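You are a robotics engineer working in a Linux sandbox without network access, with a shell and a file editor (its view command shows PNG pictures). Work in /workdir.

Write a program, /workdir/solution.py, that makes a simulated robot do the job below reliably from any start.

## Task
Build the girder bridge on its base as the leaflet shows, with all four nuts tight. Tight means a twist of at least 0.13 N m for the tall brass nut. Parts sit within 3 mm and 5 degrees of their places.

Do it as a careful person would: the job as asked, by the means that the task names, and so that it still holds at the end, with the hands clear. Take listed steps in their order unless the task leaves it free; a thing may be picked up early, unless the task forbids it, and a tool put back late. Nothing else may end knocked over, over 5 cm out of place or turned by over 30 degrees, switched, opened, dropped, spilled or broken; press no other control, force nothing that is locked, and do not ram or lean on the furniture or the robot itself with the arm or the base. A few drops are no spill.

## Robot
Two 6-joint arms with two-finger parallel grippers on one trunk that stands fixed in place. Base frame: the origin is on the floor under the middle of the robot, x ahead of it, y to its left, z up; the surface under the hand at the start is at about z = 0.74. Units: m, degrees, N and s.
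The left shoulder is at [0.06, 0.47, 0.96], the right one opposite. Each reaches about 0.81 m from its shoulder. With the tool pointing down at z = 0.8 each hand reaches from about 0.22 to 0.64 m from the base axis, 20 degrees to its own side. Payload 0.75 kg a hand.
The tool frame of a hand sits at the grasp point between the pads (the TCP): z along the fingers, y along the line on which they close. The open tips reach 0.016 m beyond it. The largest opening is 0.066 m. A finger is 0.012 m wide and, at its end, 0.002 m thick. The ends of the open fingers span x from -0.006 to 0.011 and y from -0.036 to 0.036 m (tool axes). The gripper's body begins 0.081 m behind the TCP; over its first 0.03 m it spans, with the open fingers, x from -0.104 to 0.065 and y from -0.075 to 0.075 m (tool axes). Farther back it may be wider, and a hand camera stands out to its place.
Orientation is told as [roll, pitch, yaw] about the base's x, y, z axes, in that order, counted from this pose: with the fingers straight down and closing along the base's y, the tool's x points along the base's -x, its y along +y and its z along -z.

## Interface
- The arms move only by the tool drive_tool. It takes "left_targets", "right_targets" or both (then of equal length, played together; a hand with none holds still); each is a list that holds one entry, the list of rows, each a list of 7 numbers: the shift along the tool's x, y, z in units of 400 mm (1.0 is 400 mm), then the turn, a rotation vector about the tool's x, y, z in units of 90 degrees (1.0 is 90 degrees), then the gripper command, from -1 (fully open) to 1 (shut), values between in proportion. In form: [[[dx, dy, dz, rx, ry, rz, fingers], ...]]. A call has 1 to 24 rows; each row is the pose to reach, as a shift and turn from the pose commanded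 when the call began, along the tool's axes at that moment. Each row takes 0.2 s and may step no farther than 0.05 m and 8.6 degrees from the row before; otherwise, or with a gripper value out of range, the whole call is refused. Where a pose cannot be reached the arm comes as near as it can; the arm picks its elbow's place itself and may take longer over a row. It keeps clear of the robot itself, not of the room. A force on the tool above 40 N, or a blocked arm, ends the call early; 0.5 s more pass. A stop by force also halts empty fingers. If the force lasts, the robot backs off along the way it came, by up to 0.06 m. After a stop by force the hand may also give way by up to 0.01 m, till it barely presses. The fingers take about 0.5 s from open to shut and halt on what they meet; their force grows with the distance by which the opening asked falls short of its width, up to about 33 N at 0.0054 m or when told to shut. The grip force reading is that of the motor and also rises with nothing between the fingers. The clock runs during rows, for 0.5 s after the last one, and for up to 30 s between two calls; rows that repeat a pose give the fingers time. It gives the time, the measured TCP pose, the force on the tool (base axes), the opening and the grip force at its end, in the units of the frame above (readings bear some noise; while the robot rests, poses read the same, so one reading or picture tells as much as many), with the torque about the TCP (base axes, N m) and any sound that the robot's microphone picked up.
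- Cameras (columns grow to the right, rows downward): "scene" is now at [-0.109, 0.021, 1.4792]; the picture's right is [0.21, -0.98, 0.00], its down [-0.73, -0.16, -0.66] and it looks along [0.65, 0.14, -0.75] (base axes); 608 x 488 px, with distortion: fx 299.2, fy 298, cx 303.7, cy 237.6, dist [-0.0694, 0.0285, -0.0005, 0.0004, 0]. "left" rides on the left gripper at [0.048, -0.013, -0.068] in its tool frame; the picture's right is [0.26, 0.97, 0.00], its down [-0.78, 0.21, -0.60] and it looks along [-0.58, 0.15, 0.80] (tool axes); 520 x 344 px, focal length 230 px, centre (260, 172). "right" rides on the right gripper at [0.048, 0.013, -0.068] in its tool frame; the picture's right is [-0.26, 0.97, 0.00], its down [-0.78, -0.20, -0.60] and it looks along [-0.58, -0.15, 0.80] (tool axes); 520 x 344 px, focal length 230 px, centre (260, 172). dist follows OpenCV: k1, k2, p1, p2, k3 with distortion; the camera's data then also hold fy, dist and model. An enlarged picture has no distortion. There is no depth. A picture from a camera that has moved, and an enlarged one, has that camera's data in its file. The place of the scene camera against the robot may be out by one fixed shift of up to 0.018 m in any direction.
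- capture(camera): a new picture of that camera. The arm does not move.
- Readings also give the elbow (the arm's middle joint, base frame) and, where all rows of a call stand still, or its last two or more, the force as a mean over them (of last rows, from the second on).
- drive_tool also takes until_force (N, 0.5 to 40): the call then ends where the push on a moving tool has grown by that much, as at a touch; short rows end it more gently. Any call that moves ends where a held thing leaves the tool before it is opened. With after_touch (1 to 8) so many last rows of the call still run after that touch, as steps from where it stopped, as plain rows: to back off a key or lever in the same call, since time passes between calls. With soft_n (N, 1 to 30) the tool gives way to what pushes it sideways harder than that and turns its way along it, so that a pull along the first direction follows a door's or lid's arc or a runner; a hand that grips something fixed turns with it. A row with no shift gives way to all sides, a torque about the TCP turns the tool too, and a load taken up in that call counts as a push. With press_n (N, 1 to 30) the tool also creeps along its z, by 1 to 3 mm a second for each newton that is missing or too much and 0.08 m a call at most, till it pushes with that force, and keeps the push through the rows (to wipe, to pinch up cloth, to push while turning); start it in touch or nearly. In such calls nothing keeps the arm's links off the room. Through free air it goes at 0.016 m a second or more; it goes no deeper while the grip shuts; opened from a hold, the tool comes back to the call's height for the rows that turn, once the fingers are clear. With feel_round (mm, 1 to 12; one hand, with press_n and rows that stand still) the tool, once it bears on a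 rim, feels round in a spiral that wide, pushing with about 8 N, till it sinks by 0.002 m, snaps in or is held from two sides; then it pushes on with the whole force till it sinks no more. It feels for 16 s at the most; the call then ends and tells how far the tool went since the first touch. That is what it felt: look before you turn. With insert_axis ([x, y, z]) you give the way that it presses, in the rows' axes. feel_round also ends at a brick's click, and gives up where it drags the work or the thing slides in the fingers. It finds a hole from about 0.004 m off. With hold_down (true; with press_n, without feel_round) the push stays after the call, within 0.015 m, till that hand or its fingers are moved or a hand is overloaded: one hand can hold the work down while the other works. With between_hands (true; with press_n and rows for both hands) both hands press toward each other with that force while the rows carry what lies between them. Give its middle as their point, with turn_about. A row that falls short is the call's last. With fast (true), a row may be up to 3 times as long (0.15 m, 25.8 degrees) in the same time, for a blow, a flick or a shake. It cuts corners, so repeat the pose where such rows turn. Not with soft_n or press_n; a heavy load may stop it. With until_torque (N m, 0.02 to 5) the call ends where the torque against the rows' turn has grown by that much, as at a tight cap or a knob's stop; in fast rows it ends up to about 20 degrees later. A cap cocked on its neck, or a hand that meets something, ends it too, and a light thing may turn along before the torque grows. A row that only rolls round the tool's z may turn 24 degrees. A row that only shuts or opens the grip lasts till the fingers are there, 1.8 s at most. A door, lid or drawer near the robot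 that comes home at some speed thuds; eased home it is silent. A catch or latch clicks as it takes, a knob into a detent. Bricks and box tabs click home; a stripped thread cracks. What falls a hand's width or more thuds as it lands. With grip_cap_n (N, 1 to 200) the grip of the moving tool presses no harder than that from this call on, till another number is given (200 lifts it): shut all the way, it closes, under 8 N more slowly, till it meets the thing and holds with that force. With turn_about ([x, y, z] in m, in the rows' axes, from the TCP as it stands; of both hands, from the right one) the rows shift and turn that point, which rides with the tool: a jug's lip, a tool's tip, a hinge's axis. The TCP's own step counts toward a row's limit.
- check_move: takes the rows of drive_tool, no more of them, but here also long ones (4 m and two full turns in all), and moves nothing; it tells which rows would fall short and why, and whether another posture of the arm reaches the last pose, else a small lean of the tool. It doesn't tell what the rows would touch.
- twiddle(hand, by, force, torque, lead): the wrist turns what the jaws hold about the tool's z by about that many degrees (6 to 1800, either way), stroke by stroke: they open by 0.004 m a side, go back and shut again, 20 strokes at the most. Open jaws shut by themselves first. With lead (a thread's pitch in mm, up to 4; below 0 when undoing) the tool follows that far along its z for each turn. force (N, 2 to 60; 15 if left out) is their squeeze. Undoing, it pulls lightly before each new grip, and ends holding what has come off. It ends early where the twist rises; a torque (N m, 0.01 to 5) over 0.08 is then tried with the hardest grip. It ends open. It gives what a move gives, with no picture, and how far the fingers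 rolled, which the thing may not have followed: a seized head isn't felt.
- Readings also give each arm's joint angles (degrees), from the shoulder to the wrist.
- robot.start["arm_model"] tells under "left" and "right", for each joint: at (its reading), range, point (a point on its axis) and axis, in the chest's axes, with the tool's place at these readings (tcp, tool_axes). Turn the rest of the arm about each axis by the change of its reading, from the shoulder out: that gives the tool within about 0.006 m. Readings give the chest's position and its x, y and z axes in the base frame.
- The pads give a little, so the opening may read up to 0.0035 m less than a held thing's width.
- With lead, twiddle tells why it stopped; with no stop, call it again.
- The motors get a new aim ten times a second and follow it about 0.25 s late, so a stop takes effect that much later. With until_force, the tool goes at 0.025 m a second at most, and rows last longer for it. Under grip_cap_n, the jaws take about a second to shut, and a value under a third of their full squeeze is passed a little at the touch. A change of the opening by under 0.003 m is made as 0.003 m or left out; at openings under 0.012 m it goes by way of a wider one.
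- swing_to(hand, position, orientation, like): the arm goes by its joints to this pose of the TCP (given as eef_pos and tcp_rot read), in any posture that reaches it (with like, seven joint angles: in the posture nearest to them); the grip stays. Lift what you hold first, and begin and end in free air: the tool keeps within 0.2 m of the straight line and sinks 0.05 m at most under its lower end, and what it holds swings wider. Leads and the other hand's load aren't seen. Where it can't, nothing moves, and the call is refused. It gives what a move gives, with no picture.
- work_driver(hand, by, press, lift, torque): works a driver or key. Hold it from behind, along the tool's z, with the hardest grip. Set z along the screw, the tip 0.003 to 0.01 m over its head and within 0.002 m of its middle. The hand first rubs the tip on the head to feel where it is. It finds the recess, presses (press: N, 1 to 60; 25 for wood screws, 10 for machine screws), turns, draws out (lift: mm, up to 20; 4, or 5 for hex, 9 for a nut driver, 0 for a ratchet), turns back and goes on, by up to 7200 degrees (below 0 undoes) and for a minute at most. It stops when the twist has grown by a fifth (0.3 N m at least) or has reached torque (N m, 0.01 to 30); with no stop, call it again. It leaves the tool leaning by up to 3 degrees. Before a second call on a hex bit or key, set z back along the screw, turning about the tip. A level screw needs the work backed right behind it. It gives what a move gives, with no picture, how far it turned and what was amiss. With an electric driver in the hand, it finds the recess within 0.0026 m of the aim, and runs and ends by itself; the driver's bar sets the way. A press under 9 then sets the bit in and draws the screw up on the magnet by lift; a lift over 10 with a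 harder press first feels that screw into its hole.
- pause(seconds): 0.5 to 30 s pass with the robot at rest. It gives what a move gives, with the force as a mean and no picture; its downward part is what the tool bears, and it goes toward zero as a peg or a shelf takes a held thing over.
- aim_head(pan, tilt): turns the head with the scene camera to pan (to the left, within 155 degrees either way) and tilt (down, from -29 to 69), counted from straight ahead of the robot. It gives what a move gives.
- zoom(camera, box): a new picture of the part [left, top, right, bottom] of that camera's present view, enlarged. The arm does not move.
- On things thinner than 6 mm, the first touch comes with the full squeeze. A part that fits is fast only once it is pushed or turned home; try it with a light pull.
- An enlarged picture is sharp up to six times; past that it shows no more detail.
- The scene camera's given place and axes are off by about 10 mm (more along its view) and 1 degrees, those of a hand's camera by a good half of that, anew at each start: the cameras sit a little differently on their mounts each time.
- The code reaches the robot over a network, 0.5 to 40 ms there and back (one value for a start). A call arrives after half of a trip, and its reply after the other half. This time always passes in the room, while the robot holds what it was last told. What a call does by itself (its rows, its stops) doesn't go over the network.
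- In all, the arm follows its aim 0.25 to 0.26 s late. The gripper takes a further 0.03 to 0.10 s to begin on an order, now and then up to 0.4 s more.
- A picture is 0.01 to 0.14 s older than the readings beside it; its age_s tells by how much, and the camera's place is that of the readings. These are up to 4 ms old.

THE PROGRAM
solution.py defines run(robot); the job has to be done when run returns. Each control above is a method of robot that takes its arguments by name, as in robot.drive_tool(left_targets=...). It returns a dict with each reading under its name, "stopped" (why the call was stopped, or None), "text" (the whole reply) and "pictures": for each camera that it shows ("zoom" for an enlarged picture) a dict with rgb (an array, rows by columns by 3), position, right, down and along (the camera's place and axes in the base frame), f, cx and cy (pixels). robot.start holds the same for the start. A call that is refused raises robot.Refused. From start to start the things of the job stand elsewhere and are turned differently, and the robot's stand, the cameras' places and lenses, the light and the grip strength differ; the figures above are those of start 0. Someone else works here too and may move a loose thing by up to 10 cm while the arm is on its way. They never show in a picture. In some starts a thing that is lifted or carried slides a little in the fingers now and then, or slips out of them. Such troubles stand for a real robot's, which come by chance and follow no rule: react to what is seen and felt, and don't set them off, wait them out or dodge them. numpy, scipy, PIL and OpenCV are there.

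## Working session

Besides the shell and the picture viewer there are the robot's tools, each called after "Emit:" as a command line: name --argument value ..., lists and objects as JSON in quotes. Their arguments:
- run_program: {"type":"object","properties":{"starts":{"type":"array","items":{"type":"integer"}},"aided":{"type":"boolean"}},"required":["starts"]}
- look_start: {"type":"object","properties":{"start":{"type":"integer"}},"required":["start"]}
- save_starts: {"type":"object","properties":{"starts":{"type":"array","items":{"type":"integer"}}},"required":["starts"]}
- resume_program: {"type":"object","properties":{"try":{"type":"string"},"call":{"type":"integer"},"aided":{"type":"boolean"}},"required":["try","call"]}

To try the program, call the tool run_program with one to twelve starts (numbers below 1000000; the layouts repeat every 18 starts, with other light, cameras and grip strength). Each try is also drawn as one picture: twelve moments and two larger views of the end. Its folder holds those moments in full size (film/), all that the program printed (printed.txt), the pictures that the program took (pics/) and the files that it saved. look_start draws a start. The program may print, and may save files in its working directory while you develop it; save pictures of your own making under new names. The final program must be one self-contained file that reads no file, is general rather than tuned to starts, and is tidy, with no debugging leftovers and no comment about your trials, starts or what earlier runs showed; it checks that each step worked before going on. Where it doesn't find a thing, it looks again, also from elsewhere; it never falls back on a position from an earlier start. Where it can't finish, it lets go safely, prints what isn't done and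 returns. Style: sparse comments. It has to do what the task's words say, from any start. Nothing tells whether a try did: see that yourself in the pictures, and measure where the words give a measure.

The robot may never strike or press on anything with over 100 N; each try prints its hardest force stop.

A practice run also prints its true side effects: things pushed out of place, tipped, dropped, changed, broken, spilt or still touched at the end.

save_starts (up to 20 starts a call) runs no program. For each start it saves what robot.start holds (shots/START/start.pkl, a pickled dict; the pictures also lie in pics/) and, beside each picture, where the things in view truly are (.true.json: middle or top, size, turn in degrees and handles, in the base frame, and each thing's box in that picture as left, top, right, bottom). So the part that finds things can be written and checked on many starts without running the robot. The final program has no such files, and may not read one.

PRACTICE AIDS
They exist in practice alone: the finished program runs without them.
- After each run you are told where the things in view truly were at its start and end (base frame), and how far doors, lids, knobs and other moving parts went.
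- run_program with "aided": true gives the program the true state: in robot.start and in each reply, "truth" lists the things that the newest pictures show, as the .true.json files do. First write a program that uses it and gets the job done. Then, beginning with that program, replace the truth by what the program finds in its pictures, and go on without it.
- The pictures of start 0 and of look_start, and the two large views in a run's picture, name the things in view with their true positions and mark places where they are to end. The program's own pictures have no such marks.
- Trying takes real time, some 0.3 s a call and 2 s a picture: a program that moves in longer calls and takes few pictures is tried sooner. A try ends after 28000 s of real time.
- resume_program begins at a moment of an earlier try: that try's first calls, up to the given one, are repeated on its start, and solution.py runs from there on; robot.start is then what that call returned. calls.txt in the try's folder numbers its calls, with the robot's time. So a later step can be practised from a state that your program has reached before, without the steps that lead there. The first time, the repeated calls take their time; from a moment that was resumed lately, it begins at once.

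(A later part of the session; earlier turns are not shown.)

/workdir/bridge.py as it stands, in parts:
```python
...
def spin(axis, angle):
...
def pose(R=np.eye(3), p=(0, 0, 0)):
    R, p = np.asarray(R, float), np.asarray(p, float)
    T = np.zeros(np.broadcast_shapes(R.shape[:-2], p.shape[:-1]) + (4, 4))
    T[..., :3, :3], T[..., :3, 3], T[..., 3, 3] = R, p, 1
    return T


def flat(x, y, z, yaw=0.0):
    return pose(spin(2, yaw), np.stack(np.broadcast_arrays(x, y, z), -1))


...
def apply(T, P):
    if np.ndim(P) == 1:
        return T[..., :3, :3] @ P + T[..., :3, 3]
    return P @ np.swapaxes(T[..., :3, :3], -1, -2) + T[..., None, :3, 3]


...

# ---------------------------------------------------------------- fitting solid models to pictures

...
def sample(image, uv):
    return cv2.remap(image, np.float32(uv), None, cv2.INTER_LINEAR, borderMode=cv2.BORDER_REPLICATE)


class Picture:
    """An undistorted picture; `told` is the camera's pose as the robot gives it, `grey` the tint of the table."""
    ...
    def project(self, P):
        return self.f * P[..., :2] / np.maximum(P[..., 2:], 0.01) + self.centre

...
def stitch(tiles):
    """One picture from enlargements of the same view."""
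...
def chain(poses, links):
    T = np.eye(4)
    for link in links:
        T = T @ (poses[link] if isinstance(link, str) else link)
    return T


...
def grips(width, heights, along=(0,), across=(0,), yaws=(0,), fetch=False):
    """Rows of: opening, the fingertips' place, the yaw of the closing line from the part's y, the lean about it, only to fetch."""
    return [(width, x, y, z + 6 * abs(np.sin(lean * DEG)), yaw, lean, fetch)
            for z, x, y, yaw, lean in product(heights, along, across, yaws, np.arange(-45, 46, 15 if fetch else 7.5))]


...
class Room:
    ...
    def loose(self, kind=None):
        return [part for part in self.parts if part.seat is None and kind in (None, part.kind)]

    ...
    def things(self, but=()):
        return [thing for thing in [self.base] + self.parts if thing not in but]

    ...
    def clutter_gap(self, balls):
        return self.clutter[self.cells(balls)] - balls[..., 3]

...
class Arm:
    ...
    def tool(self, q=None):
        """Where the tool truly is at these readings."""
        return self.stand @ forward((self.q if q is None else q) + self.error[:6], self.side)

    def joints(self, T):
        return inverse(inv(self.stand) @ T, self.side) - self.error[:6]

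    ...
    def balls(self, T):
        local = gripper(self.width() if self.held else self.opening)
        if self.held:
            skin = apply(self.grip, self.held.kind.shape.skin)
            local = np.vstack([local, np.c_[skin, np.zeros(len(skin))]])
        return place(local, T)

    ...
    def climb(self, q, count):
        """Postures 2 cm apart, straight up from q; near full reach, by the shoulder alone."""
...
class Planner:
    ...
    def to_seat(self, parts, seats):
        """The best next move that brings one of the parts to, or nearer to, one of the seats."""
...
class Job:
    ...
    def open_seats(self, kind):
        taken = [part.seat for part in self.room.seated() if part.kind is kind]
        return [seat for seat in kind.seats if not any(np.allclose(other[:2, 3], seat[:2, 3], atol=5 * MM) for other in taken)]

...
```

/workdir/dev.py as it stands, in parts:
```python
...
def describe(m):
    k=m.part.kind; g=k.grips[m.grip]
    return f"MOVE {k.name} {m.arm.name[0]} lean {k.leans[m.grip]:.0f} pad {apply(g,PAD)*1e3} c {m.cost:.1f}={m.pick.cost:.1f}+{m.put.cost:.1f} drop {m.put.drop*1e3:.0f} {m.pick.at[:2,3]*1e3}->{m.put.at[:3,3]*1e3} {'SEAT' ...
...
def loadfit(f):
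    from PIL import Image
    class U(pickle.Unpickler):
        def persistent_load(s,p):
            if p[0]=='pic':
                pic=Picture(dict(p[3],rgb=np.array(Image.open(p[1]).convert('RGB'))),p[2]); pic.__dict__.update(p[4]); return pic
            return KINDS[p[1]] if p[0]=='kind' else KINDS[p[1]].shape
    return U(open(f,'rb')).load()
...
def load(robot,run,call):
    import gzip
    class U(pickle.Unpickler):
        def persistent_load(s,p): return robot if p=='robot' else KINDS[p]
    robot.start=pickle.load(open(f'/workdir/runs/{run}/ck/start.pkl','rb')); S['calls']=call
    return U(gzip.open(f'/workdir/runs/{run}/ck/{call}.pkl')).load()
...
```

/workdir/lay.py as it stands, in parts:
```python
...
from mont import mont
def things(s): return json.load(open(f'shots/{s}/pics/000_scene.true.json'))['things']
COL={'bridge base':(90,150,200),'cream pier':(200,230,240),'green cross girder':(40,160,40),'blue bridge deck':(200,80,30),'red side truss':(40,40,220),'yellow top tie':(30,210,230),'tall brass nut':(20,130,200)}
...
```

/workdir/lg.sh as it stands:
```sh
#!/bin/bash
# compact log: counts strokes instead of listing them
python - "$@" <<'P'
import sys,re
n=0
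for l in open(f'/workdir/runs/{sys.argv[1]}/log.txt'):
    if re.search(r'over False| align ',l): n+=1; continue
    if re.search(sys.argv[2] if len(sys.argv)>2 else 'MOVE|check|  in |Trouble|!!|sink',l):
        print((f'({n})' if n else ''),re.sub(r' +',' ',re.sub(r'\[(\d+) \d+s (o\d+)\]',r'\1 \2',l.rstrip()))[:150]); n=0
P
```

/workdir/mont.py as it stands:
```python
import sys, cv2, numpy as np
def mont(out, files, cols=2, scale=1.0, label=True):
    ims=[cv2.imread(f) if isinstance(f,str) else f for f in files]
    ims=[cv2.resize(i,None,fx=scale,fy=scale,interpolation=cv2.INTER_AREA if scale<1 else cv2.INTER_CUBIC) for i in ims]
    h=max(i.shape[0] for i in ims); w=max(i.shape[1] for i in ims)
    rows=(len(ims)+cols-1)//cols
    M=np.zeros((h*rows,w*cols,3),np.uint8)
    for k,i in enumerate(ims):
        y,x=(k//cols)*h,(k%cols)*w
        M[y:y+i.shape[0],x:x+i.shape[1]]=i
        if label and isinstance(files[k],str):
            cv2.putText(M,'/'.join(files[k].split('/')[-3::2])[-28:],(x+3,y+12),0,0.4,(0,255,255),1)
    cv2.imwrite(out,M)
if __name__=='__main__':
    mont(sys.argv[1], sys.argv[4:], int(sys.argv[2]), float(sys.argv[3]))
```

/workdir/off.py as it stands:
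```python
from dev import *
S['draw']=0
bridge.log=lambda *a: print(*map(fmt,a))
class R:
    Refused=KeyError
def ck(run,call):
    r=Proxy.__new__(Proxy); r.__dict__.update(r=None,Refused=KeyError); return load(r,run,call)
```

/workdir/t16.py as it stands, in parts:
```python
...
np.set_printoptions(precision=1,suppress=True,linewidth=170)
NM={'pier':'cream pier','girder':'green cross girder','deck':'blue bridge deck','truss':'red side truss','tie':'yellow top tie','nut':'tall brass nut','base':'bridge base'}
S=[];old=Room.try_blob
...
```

```bash
cd /workdir && for s in 4 5 7; do echo == $s; ./lg.sh 034_start$s 'station|TROUBLE|truss|survey' | grep -v locate | head -9 | cut -c1-150; done; echo; ./lg.sh 034_start7 '.' | grep -B12 -m1 'left the tool' | cut -c1-130 | tail -7;  ./lg.sh 034_start7 'haul' | cut -c1-130 | awk 'NR%3==0'
```

```text
== 4
 10 o0 survey [512.9 -80.4] -87.67 missing [0, 0, 0, 0, 0, 0]
(40) 415 o102 station MOVE deck r lean -15 pad [0. 0. 4.1] c 0.6=0.1+0.1 drop 0 [513.9 -80.9]->[383.9 -60.9 793.1] []
(1) 439 o105 MOVE truss r lean 0 pad [ 0. 0. 43.] c 0.1=0.0+0.1 drop 0 [ 269.3 -196.2]->[348.1 -68.9 793.1] SEAT
(2) 475 o118 TROUBLE there is no way to bring a truss to its seat bridge.py", line 1818, in step
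 484 o118 TROUBLE the base is not to be seen clearly idge.py", line 1717, in survey
 492 o118 TROUBLE the base is not to be seen clearly idge.py", line 1717, in survey
 500 o118 TROUBLE the base is not to be seen clearly idge.py", line 1717, in survey
 508 o118 TROUBLE the base is not to be seen clearly idge.py", line 1717, in survey
 516 o118 TROUBLE the base is not to be seen clearly idge.py", line 1717, in survey
== 5
 14 o0 survey [545.6 -23. ] -90.20 missing [0, 0, 0, 0, 0, 0]
(36) 388 o101 station MOVE deck r lean -30 pad [0. 0. 5.5] c 1.6=0.2+0.2 drop 0 [545. -23.2]->[414.9 -23.2 793.1] []
(2) 414 o106 MOVE truss r lean 0 pad [ 0. 0. 43.] c 0.0=0.0+0.0 drop 0 [319.8 -31. ]->[379.1 -19. 793.1] SEAT
(3) 455 o119 TROUBLE there is no way to bring a truss to its seat bridge.py", line 1818, in step
 468 o119 TROUBLE the base is not to be seen clearly idge.py", line 1717, in survey
 480 o119 TROUBLE the base is not to be seen clearly idge.py", line 1717, in survey
 492 o119 TROUBLE the base is not to be seen clearly idge.py", line 1717, in survey
 504 o119 TROUBLE the base is not to be seen clearly idge.py", line 1717, in survey
 516 o119 TROUBLE the base is not to be seen clearly idge.py", line 1717, in survey
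== 7
 14 o0 survey [560.8 -76.4] -90.01 missing [0, 0, 0, 0, 0, 0]
(34) 345 o100 TROUBLE the left arm was stopped: stopped in row 20 (left hand): the held thing left the tool; the commanded pose is now the measured on
 363 o100 survey [561.2 -76.2] -89.78 missing [0, 0, 0, 0, 0, 0]
(9) 436 o124 station MOVE deck r lean 22 pad [0. 0. 4.8] c 1.7=0.7+0.3 drop 0 [561.2 -76.1]->[ 401.2 -156.1 793.1] ['tie']
(1) 455 o128 station MOVE deck r lean -22 pad [0. 0. 4.8] c 1.6=0.6+0.3 drop 0 [561.2 -76.1]->[ 401.2 -156.1 793.1] []
(2) 486 o131 TROUBLE the deck does not sit right bridge.py", line 1589, in drag
 499 o131 TROUBLE the base is not to be seen idge.py", line 1717, in survey
 511 o131 TROUBLE the base is not to be seen idge.py", line 1717, in survey
 523 o131 TROUBLE the base is not to be seen idge.py", line 1717, in survey

 333 o97 locate girder 1.00 [ 0. -0.8 0.3 -0. -0. -0.1]
(1) 335 o98 locate girder 1.00 [-0.2 -0. 0. -0. -0. -0. ]
(1) 337 o99 locate girder 1.00 [ 0.1 -0.1 -0.3 -0. -0. 0. ]
(1) 339 o99 down [ 1. 1. 0.6 -0.1 0.5 0.5] [ 1.1 -0.9 -0.1]
 340 o99 width 4.80 6.00 29.80
 343 o100 inspect 0 0.98 268.00 [ 0.4 0.6 0. 0.4 0.5 -0.4] hand [-0.2 -0.2 -0.1 0.1 -0. 0. ] 4.80
 345 o100 !! drive_tool stopped in row 20 (left hand): the held thing left the tool; the commanded pose is now the measured one ['
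 468 o129 haul [-1.7 1.1 -1.4] [-2.3 -0.3 0. ] [ 0.8 -0.3 -0.2] [17.5, 11.6, -5.7] 50.60
 471 o129 haul [-2.4 1.4 -1.6] [-4.9 1.4 -2.5] [ 1.3 -0.2 0.2] [15.2, 7.8, -4.6] 50.60
 474 o129 haul [-1.3 0.6 -1.3] [-7.2 2.9 -4.8] [ 1.8 -0.2 0.5] [14.2, 7.9, -4.3] 50.60
 477 o129 haul [-0.6 -0.3 -1.1] [-8. 3.3 -5.4] [ 2. -0.4 0.4] [13.2, 7.0, -3.5] 50.60
 480 o129 haul [-1. -0.9 -1.7] [-7.7 2.7 -6.8] [ 2.1 -0.6 0.2] [12.6, 6.7, -3.3] 50.60
```

```bash
cd /workdir && ./lg.sh 034_start6 'MOVE|check|  in |TROUBLE|!!|set down' | tail -27 | head -22 | cut -c1-135; echo; ./lg.sh 034_start3 '.' | grep -B7 -m1 'not to be seen in the fingers' | cut -c1-130
```

```text
 212 o45 MOVE pier l lean -45 pad [-1.8 0. 21.5] c 8.4=5.5+0.3 drop 0 [627.4 153.9]->[557. -16.7 755.6] SEAT
 216 o46 TROUBLE the pier is not where it was ridge.py", line 1393, in grasp
 230 o46 MOVE pier l lean -38 pad [-2. 0. 21.1] c 2.3=0.3+0.1 drop 0 [620.4 204. ]->[557.2 -16.7 755.6] SEAT
(6) 262 o58 in 0.37 -10.28 90.72 1.16
 270 o60 in 0.22 -100.35 0.65 0.32
 275 o62 check 1.00 [ 0.4 -0.3 0.8 0.6 -0.5 -0. ]
 275 o62 MOVE girder l lean 0 pad [0. 0. 3.] c 0.0=0.0+0.0 drop 0 [378.8 262.3]->[521.4 187. 781.1] SEAT
(7) 307 o73 in 0.74 -11.00 54.00 0.09
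 313 o75 in 0.70 -64.67 0.33 0.17
 318 o77 check 0.98 [ 0.1 0.7 0.3 1.6 -0.3 -0.5]
 318 o77 MOVE girder l lean 38 pad [12. 0. 6.7] c 3.9=0.4+1.2 drop 0 [717.6 432.1]->[519. -16.5 781.1] SEAT
(2) 336 o99 TROUBLE a pose is out of reach dge.py", line 1507, in line_up
 345 o101 set down 0.97 [ 0.3 -0.1 0.7 -0.1 -0.2 0.1]
 362 o102 MOVE girder l lean 15 pad [0. 0. 4.6] c 3.6=0.1+0.0 drop 0 [520.1 260.5]->[460. 280. 740.]
(1) 377 o105 set down 0.09 [-1.3 2.5 0.1 -0.3 0.4 0.1]
 380 o106 MOVE girder l lean 38 pad [12. 0. 6.7] c 2.9=0.0+0.6 drop 0 [458.7 282.5]->[515. -22.5 781.1] SEAT
(6) 406 o116 TROUBLE the base is not where it was dge.py", line 1459, in inspect
 408 o116 !! drive_tool stopped in row 20 (left hand): the held thing left the tool; the commanded pose is now the measured one ['heard
 408 o116 TROUBLE the left arm was stopped: stopped in row 20 (left hand): the held thing left the tool; the commanded pose is now the 
 439 o118 MOVE girder l lean 38 pad [12. 0. 6.7] c 7.7=4.8+0.6 drop 0 [457.9 212.4]->[515. -22.8 781.1] SEAT
(4) 452 o122 TROUBLE the fingers shut on 10 mm, which is no girder ridge.py", line 1758, in carry
 465 o122 MOVE girder l lean -38 pad [-12. 0. 6.7] c 4.8=1.8+0.7 drop 0 [457.9 213.8]->[515. -22.8 781.1] SEAT

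 699 o229 base 4 0.80 [ 0.1 -0.1 0. -0. -0. -0. ] hand [ 0.7 0. 0.7 -0.1 -0.4 -0.3]
 699 o246 inspect 16 0.83 10.00 [-0.8 -0.4 2.8 -0.4 1.1 0.7] hand [0. 0. 0. 0. 0. 0.] 12.00
(1) 703 o247 base 4 0.79 [ 0. -0.1 0. -0. -0. 0. ] hand [ 0.9 0.5 -0.2 -0.1 -0.4 -0.3]
 703 o264 inspect 16 0.83 10.00 [ 0.9 -0.8 -3.6 0.4 16. -0.2] hand [0. 0. 0. 0. 0. 0.] 12.00
 703 o264 over True 1.88 4.66 16.01 [-1.6 -0.9] [0.2, -0.5, -0.2, 0.0, -0.2, -0.2] 89.59
(1) 707 o265 base 4 0.78 [-0.1 0.1 0. -0. -0. -0. ] hand [ 0.2 0.3 0.7 -0.2 0.1 -0.2]
 707 o282 inspect 16 0.42 2.00 [ 0.5 0.1 -1. -0.9 -3.8 1.5] hand [0. 0. 0. 0. 0. 0.] 12.00
 707 o282 TROUBLE the nut is not to be seen in the fingers dge.py", line 1510, in line_upException ignored on flushing sys.stdout:
BrokenPipeError: [Errno 32] Broken pipe
```

```bash
cd /workdir && ./lg.sh 034_start3 'MOVE nut|inspect|width|down|set down' | grep -A14 -m1 'MOVE nut' | cut -c1-120; sed -n '/^\[380 .*MOVE/,/^\[408/p' runs/034_start6/log.txt | grep -v 'locate\|align' | cut -c1-150 | tail -12; python - <<'P'
import cv2,numpy as np
from mont import mont
ims=[cv2.imread(f'runs/034_start{s}/o/{n}.jpg') for s,n in ((3,230),(3,248),(6,113),(6,116))]
mont('v/a.png',ims,2,0.75)
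P
```

```text
 677 o203 MOVE nut r lean 0 pad [-2.5 0. 2.5] c 0.9=0.0+0.9 drop 7 [ 596.1 -535.6]->[ 472.8 -196.1 846.5] SEAT
 681 o206 MOVE nut r lean 0 pad [-2.5 0. 2.5] c 0.9=0.0+0.9 drop 7 [ 595.4 -535.9]->[ 472.8 -196.1 846.5] SEAT
(3) 689 o211 down [-0.4 0.4 0. 0.1 -0.1 -0.1] [ 0.3 0.4 -0. ]
 690 o211 width 12.00 13.00 30.10
 693 o228 inspect 16 1.00 16.00 [ -1.3 0.9 2.2 0.7 -33.3 -0.1] hand [ 0.4 -1. -0.4 0. 0. -0. ] 12.00
 699 o246 inspect 16 0.83 10.00 [-0.8 -0.4 2.8 -0.4 1.1 0.7] hand [0. 0. 0. 0. 0. 0.] 12.00
(1) 703 o264 inspect 16 0.83 10.00 [ 0.9 -0.8 -3.6 0.4 16. -0.2] hand [0. 0. 0. 0. 0. 0.] 12.00
(1) 707 o282 inspect 16 0.42 2.00 [ 0.5 0.1 -1. -0.9 -3.8 1.5] hand [0. 0. 0. 0. 0. 0.] 12.00
 712 o283 inspect 0 0.92 11.50 [-0.2 0. 0.2 -0. 1.6 -0.3] hand [-0. 0.1 0.1 0. 0. -0. ] 12.00
 713 o283 set down 3.06 [ 0.3 -0.8 2.7 0.1 1.5 0.5]
 729 o286 MOVE nut r lean 0 pad [-2.5 0. 2.5] c 0.9=0.0+0.9 drop 7 [ 579. -494.]->[ 472.1 -195.8 846.6] SEAT
(2) 735 o290 down [ 0.4 -0.6 0.4 -0.2 0.3 -0.2] [-0.6 -0.4 -0.4]
 736 o290 width 12.00 13.00 29.80
 739 o307 inspect 16 0.75 17.00 [-1.2 -0. 2.7 -0. 34.3 -0.4] hand [ 0.1 -2.1 -0.1 0. 0. -0. ] 12.00
 746 o325 inspect 16 1.00 25.50 [ -0.8 0.1 -2.1 -0.2 -32.2 0.4] hand [ 0. 0. -0. -0. -0. -0.] 12.00
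[389 494s o108]  width 31.20 31.75 27.20
[392 496s o109]  inspect 0 0.94 452.00 [-0.3  0.1  0.5  0.1  0.1 -0.4] hand [-0.5  0.3  0.2 -0.   0.2  0. ] 31.20
[399 509s o112]  base 25 0.46 [-0.1 -0.   0.  -0.  -0.  -0. ] hand [-0.6 -0.7  1.7  0.1  0.1 -0.1]
[399 509s o113]  inspect 0 0.90 226.50 [-0.1 -0.   0.   0.3 -1.3  0.4] hand [0. 0. 0. 0. 0. 0.] 31.20
[400 512s o113]  over False 7.86 19.64 1.88 [-7.8  0.2 -7.9  0.1] [0.2, -0.5, -0.2, 0.0, -0.2, -0.2] 40.76
[401 515s o113]  over False 8.19 18.34 2.03 [-7.7 -2.7 -7.8 -2.2] [0.5, 0.2, 0.8, 0.5, -0.1, 0.3] 42.07
[402 518s o113]  over False 6.97 18.16 1.47 [-6.7 -2.1 -6.7 -1.9] [0.8, 0.8, 0.7, 0.9, 0.1, 0.1] 41.48
[403 521s o113]  over False 7.11 16.29 1.23 [-6.4 -3.1 -6.4 -2.3] [0.9, 1.2, 0.8, 1.1, 0.1, 0.2] 40.85
[406 521s o116]  base 25 0.32 [ 0. -0.  0. -0.  0. -0.] hand [ 0.9  0.1  0.5 -0.1  0.1  0.1]
[406 521s o116] TROUBLE the base is not where it was dge.py", line 1459, in inspect
[406 521s o116] CHECKPOINT  cpu 34.56
[408 532s o116] !! drive_tool stopped in row 20 (left hand): the held thing left the tool; the commanded pose is now the measured one ['heard: thud', 
```

View /workdir/v/a.png

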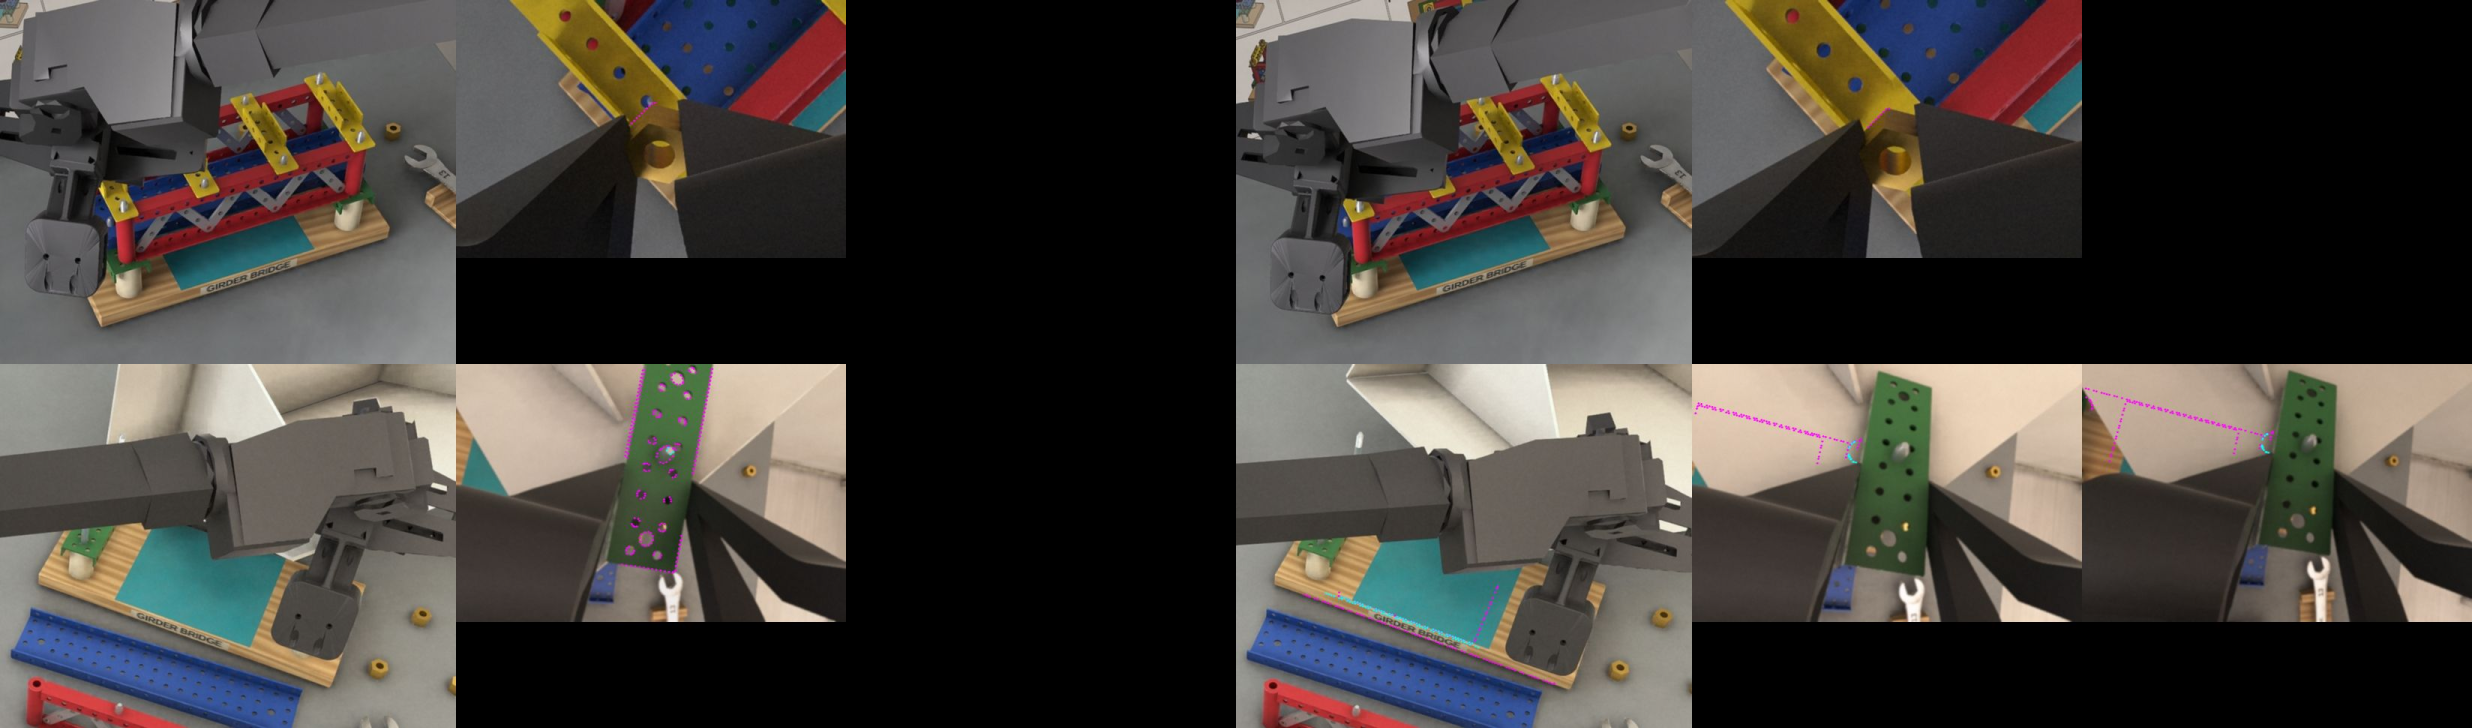

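```bash
cd /workdir && ls runs/034_start6/film; cat > t25.py <<'P'
from off import *
from mont import mont
ims=[]
for r,n in (('034_start3',212),('034_start3',230),('033_start0',50),('034_start6',109)):
    views,bodies,screens,poses,free,search=loadfit(f'runs/{r}/o/{n}.pkl')
    pic,mount=views[-1]; cam=chain(poses,mount); im=np.clip(pic.rgb*1.8,0,255).astype(np.uint8)[...,::-1].copy()
    sh,l,m=screens[0]; T=chain(poses,l)
    for V,_ in sh.solids[:2]:
        P=apply(inv(cam)@T,V); uv=pic.project(P)
        for a in range(8):
            for b in range(a):
                if bin(a^b).count('1')==1: cv2.line(im,tuple(uv[a].astype(int)),tuple(uv[b].astype(int)),(0,255,0),1,cv2.LINE_AA)
    ims.append(im); print(apply(inv(T),cam[:3,3])*1e3)
import glob
f=sorted(glob.glob('runs/034_start6/film/*.png'))
ims+=[cv2.resize(cv2.imread(g),(430,344)) for g in (f[5],f[6],f[7],f[8],f[-1])]
mont('v/a.png',ims,3,1)
P
python t25.py
```

```text
00_0s.png
01_33s.png
02_67s.png
03_96s.png
04_126s.png
05_187s.png
06_232s.png
07_325s.png
08_403s.png
09_509s.png
10_705s.png
11_749s.png
[ 42.9  18.9 -75.1]
[ 42.9  18.9 -75.1]
[ 53.3 -11.4 -63.3]
[ 43.2 -23.  -65.4]
```

View /workdir/v/a.png

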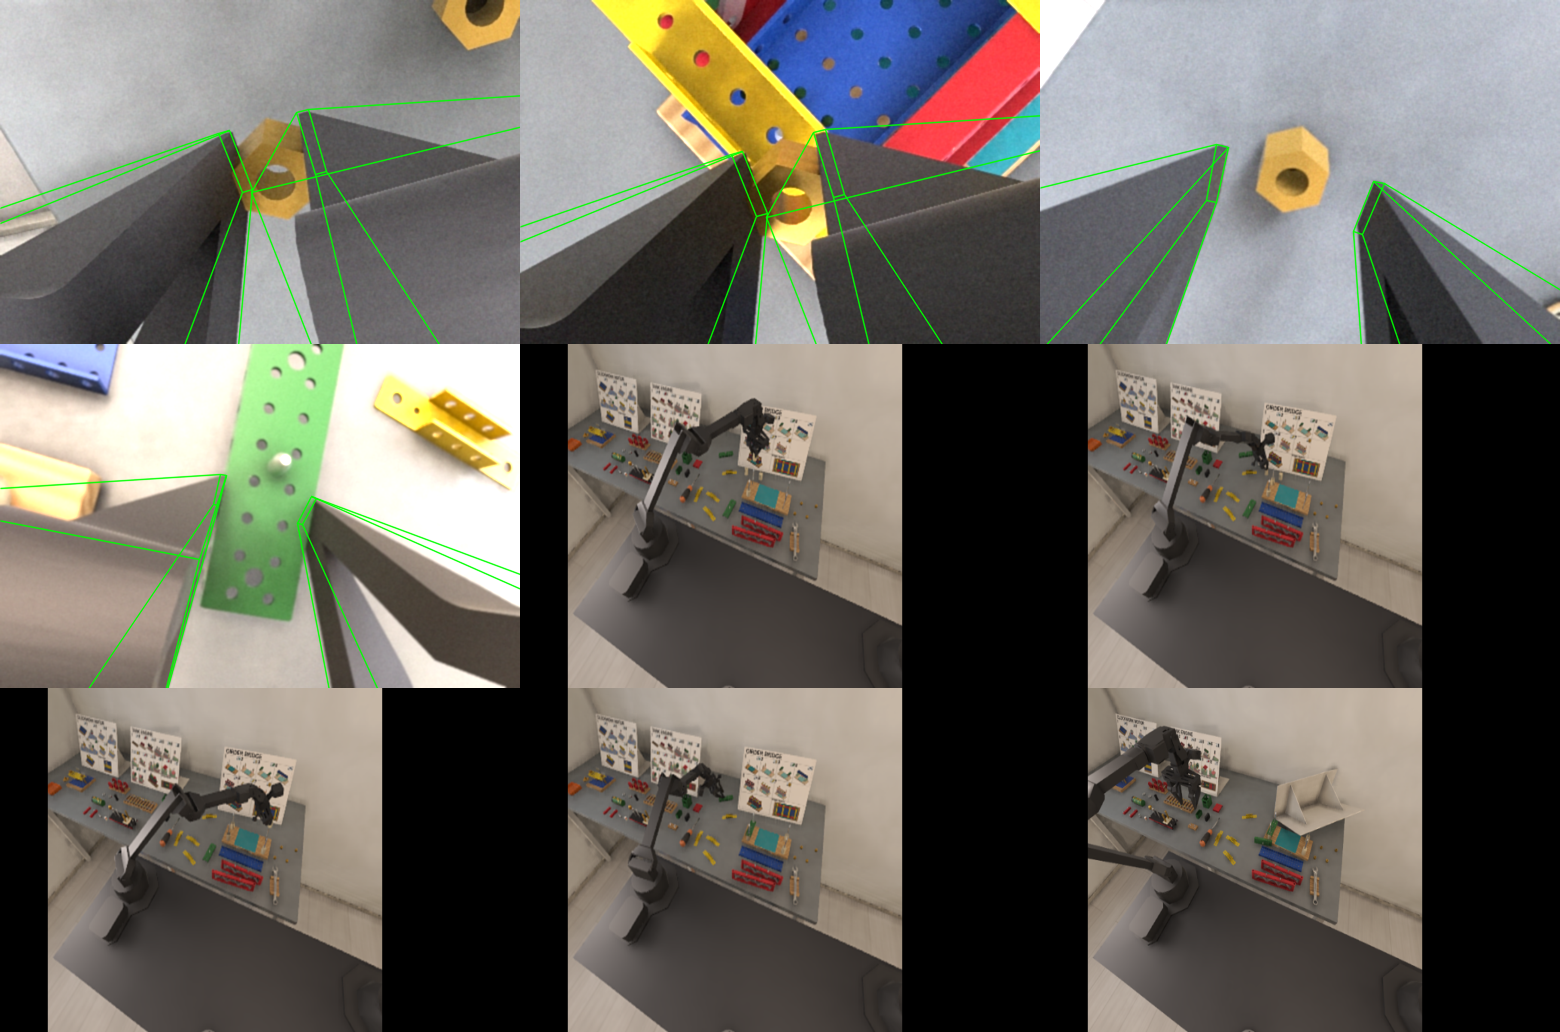

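```bash
cd /workdir && cat > t26.py <<'P'
from off import *
from mont import mont
def top(room):
    h=((room.clutter<=0).sum(2)*8).astype(np.float32)
    im=cv2.applyColorMap(np.uint8(np.clip(h/300*255,0,255)),cv2.COLORMAP_TURBO); im[h==0]=230
    im=cv2.resize(im,None,fx=2,fy=2,interpolation=0)
    for t in room.things():
        for p in apply(t.at,t.kind.shape.skin): cv2.circle(im,(int((p[1]-AREA[0,1])/CELL*2),int((p[0]-AREA[0,0])/CELL*2)),1,(0,0,0),-1)
    return im
if __name__=='__main__':
  job=ck('034_start6',380); room=job.room; pl=job.planner
  m=pl.to_seat(room.loose(GIRDER),job.open_seats(GIRDER)); print(describe(m)); arm=m.arm
  arm.held=m.part; arm.grip=inv(GIRDER.grips[m.grip]); arm.reply=dict(arm.reply,left_grip_width=0.031)
  q0=arm.joints(up(0.025)@m.pick.at@GIRDER.grips[m.grip]); q1=arm.joints(up(0.084)@m.put.at@GIRDER.grips[m.grip])
  print(q0/DEG,q1/DEG)
  e=arm.climb(q0,16),arm.climb(q1,16); im=top(room)
  for i,j in ((3,0),(5,2),(8,5),(12,9),(15,12)):
    T=arm.tool(np.linspace(e[0][i],e[1][j],21)); b=arm.balls(T)
    print(i,T[0,:3,3]*1e3,'things',room.gap(b,[m.part],clutter=False).min()*1e3,'clutter',room.clutter_gap(b).min(1)[::4]*1e3)
    if i==5:
        for p in b[::4,2*len(SKIN):2*len(SKIN)+len(BODY)].reshape(-1,4): cv2.circle(im,(int((p[1]-AREA[0,1])/CELL*2),int((p[0]-AREA[0,0])/CELL*2)),int(p[3]/CELL*2),(255,0,255),1)
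  mont('v/a.png',[im[::-1,::-1].copy(),top(ck('034_start2',217).room)[::-1,::-1].copy()],2,1.2)
P
python t26.py
```

```text
MOVE girder l lean 38 pad [12.   0.   6.7] c 2.9=0.0+0.6 drop 0 [458.7 282.5]->[515.  -22.5 781.1] SEAT
[ 19.9  62.9  47.1  13.  103.5  20.2] [  57.8   57.1   38.8  -33.4   62.4 -115.7]
3 [482.4 282.5 842.9] things -0.8399999933317304 clutter [ 70.1 -16.   22.4  24.2  24.   36.2]
5 [482.4 282.5 882.9] things -0.14000000373926014 clutter [ 70.1 -16.   20.2  24.   28.   36.2]
8 [485.5 281.2 943. ] things 24.901630356907845 clutter [ 74.8 -16.   23.8  28.2  24.   36.2]
12 [ 481.9  282.4 1023. ] things 30.0 clutter [83.4  3.2 40.2 42.4 24.  40. ]
15 [ 470.6  286.5 1082.7] things 30.0 clutter [99.1 23.2 58.  54.4 28.  44. ]
```

View /workdir/v/a.png

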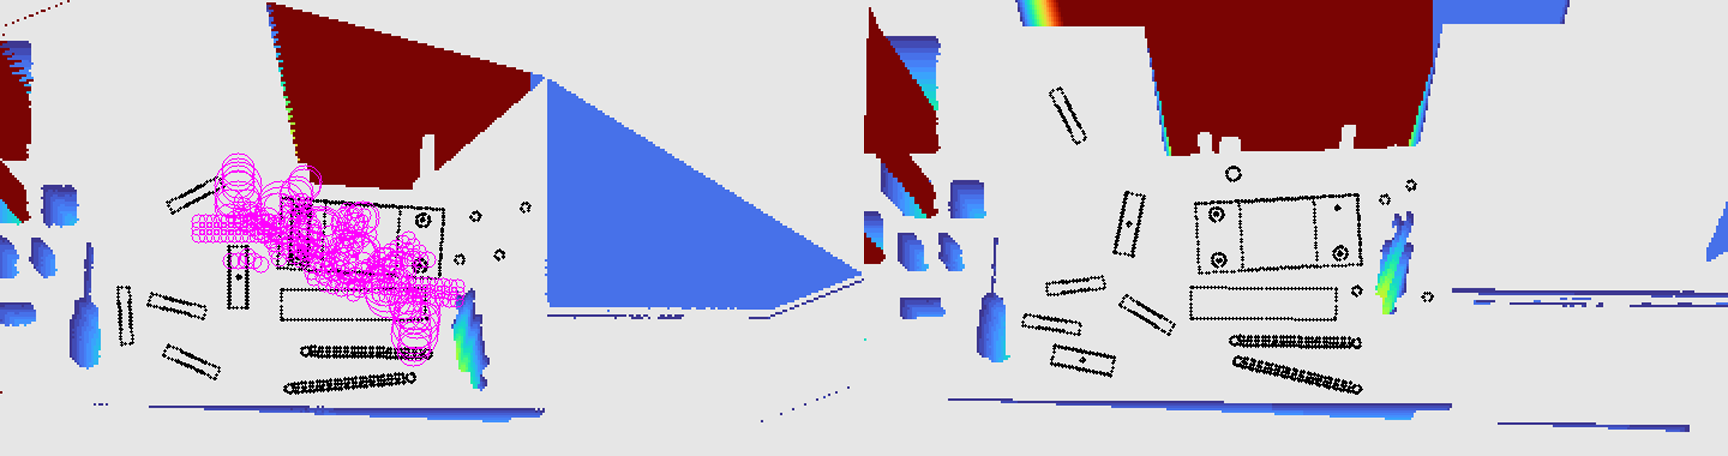

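```bash
cd /workdir
ls runs/034_start2/pics | head -5; ls runs/034_start2/pics | wc -l; ls shots | tr '\n' ' '; cat t18.py | head -30; cat > t27.py <<'P'
from off import *
import glob
def pano(run,first):
    fs=sorted(glob.glob(f'runs/{run}/pics/*zoom*.json'))[:first]
    tiles=[]
    for f in fs:
        d=json.load(open(f)); d['rgb']=cv2.imread(f[:-4]+'png')[...,::-1]; tiles.append(d)
    return Picture(stitch(tiles))
if __name__=='__main__':
    pic=pano('034_start2',8); print(pic.size); cv2.imwrite('v/a.png',cv2.resize(np.uint8(pic.rgb.clip(0,255))[...,::-1],None,fx=.7,fy=.7,interpolation=cv2.INTER_AREA))
P
python t27.py
```

```text
000_left.json
000_left.png
000_right.json
000_right.png
000_scene.json
338
0 1 10 11 12 13 14 15 16 17 2 3 4 5 6 7 8 9 import pickle,sys,time
from bridge import *
np.set_printoptions(precision=3,suppress=True,linewidth=170)
class Rb: pass
def setup(s):
    sc,Z,out,txt=pickle.load(open(f'runs/012_start{s}/log.pkl','rb'))
    pic=Picture(stitch(Z)); room=Room(); cam=room.find_base(pic,pic.told)
    for k in (TRUSS,DECK,GIRDER,TIE,PIER,NUT): room.find_parts(pic,cam,k,len(k.seats))
    room.map_clutter(pic,cam)
    rb=Rb(); rb.start=pickle.load(open(f'shots/{s}/start.pkl','rb'))
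    return room,[Arm(rb,room,n) for n in ('left','right')]
def show(m):
    k=m.part.kind; g=k.grips[m.grip]
    return f"{k.name} {m.arm.name[0]} lean {k.leans[m.grip]:.0f} x{apply(g,PAD)[0]*1e3:.0f} c {m.cost:.1f}={m.pick.cost:.1f}+{m.put.cost:.1f} drop {m.put.drop*1e3:.0f} {m.pick.at[:2,3]}->{m.put.at[:3,3]} {'SEAT' if m.seat is not None else ''}"
if __name__=='__main__':
  for s in map(int,sys.argv[1:]):
    room,arms=setup(s); P=Planner(room,arms); print('==',s,room.base.at[:2,3],[len(a.viewpoints(apply(room.base.at,np.array([(x,0,.03) for x in (-.06,0,.06)])),(.22,.28),(10,25,40,52,62))) for a in arms])
    for k in KIT[:3]:
        seats=list(k.seats)
        for it in range(12):
            if not seats: break
            t=time.time(); m=P.to_seat(room.loose(k),seats)
            if m is None: print('  none',k.name,[len(P.picks(a,p)) for a in arms for p in room.loose(k)],[len(P.puts(a,k,st)) for a in arms for st in seats]); break
            print('  ',show(m),round(time.time()-t,1))
            m.part.at=m.put.at
            if m.seat is not None: m.part.seat=m.seat; seats=[x for x in seats if x is not m.seat]
[2051  650]
```

View /workdir/v/a.png

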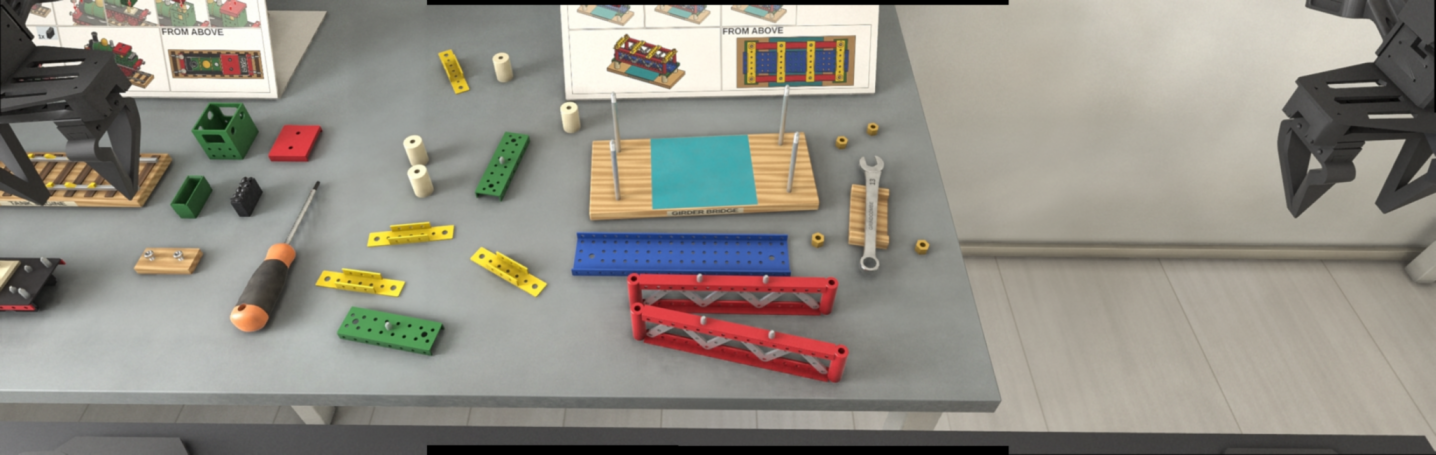

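```bash
cd /workdir && cat > t28.py <<'P'
from off import *
from mont import mont
ims=[]
for s in range(18):
    st=pickle.load(open(f'shots/{s}/start.pkl','rb')); d=st['pictures']['scene']
    K=np.array([[d['f'],0,d['cx']],[0,d.get('fy',d['f']),d['cy']],[0,0,1]]); K2=np.array([[d['f']*2,0,d['cx']*2],[0,d['f']*2,d['cy']*2],[0,0,1]])
    m=cv2.initUndistortRectifyMap(K,np.array(d['dist']),None,K2,(1216,976),cv2.CV_32F); im=cv2.remap(np.asarray(d['rgb']),*m,cv2.INTER_CUBIC)
    pic=Picture(dict(d,rgb=im,f=d['f']*2,cx=d['cx']*2,cy=d['cy']*2)); cam=pic.told
    tr=json.load(open([f'shots/{s}/pics/'+f for f in os.listdir(f'shots/{s}/pics') if 'scene.true' in f][0]))
    tr=tr if isinstance(tr,list) else tr.get('things',tr)
    b=[t for t in tr if 'bridge base' in t['name']][0]['middle']
    # search card pose: x,y,yaw,lean,w,h by edge contrast
    g=cv2.GaussianBlur(pic.rgb.min(2),(0,0),1.2)
    def edges(p):
        x,y,yaw,a,w,h=p; T=flat(x,y,TABLE+0.004,yaw)@pose(spin(1,a)); t=np.linspace(.03,.97,40)
        c=np.array([(0,w/2,0),(0,-w/2,0),(0,-w/2,h),(0,w/2,h)]); uv=pic.project(apply(inv(cam)@T,c)); return uv
    def score(p):
        uv=edges(p); t=np.linspace(.03,.97,40)[:,None]; S_=0
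        for i in range(4):
            a,b_=uv[i],uv[(i+1)%4]; n=(b_-a)[::-1]*[1,-1]; n/=np.linalg.norm(n); P=(a+t*(b_-a))[None]
            S_+=np.clip(sample(g,P+2*n)-sample(g,P-2*n),-10,25).mean()
        return -S_
    from scipy.optimize import differential_evolution as de
    r=de(score,[(b[0]+.1,b[0]+.22),(b[1]-.12,b[1]+.1),(-.15,.15),(0,.5),(.26,.36),(.2,.4)],seed=1,maxiter=120,popsize=14,tol=1e-3,polish=False)
    print(s,round(r.fun),((r.x[:2]-b[:2])*1e3).round(),(r.x[2:4]/DEG).round(1),(r.x[4:]*1e3).round(),b[:2])
    if s<3: cv2.polylines(im,[np.int32(edges(r.x))],True,(255,0,255),1); ims.append(im[:600,300:1000,::-1])
mont('v/a.png',ims,3,.6)
P
timeout 560 python t28.py
```

```text
Traceback (most recent call last):
  File "/workdir/t28.py", line 11, in <module>
    b=[t for t in tr if 'bridge base' in t['name']][0]['middle']
      ~~~~~~~~~~~~~~~~~~~~~~~~~~~~~~~~~~~~~~~~~~~~~~~~^^^^^^^^^^
KeyError: 'middle'
```

```bash
cd /workdir && ls && wc -l src/*.py && cat build.sh && cat solution.py && cat lg.sh && cat ed.py && cat off.py
```

```text
__pycache__
bridge.py
build.sh
cal.pkl
calx.pkl
dev.py
dev0.py
dev1.py
ed.py
full.py
geo.pkl
geo.py
geofit.pkl
geofit2.pkl
kin.py
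lay.py
lg.sh
mont.py
off.py
pics
runs
shots
solution.py
src
start0
t1.py
t10.py
t11.py
t12.py
t13.py
t14.py
t15.py
t16.py
t17.py
t18.py
t19.py
t2.py
t20.py
t21.py
t22.py
t23.py
t24.py
t25.py
t26.py
t27.py
t28.py
t3.py
t4.py
t5.py
t6.py
t7.py
t8.py
t9.py
v
vis.py
  120 src/a_kin.py
  305 src/b_vision.py
  132 src/c_parts.py
  185 src/d_room.py
  360 src/e_arm.py
  236 src/f_plan.py
  336 src/g_hands.py
  199 src/h_job.py
 1873 total
#!/bin/bash
cd /workdir && cat src/*.py > bridge.py && python -m py_compile bridge.py
import sys; sys.path.insert(0,'/workdir')
from dev import *
def run(robot):
    try: bridge.run(Proxy(robot))
    except Exception:
        log(traceback.format_exc()); print(traceback.format_exc()[-200:])
    import resource; log('END cpu',time.process_time()-S['t0'],'MB',resource.getrusage(0).ru_maxrss/1e3)
#!/bin/bash
# compact log: counts strokes instead of listing them
python - "$@" <<'P'
import sys,re
n=0
for l in open(f'/workdir/runs/{sys.argv[1]}/log.txt'):
    if re.search(r'over False| align ',l): n+=1; continue
    if re.search(sys.argv[2] if len(sys.argv)>2 else 'MOVE|check|  in |Trouble|!!|sink',l):
        print((f'({n})' if n else ''),re.sub(r' +',' ',re.sub(r'\[(\d+) \d+s (o\d+)\]',r'\1 \2',l.rstrip()))[:150]); n=0
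P
def sub(f,a,b,n=1):
    f=f if '/' in f or f.endswith('.py') and '_' not in f[:2] else 'src/'+f
    s=open(f).read(); assert s.count(a)>=1,(f,a)
    if n==1: assert s.count(a)==1,(f,a,s.count(a))
    open(f,'w').write(s.replace(a,b))
def between(f,a,b,new):
    """replace from the start of a up to (not including) b"""
    f='src/'+f; s=open(f).read(); assert s.count(a)==1,(f,a,s.count(a))
    i=s.index(a); j=len(s) if b is None else s.index(b,i+1)
    open(f,'w').write(s[:i]+new+s[j:])
from dev import *
S['draw']=0
bridge.log=lambda *a: print(*map(fmt,a))
class R:
    Refused=KeyError
def ck(run,call):
    r=Proxy.__new__(Proxy); r.__dict__.update(r=None,Refused=KeyError); return load(r,run,call)
```

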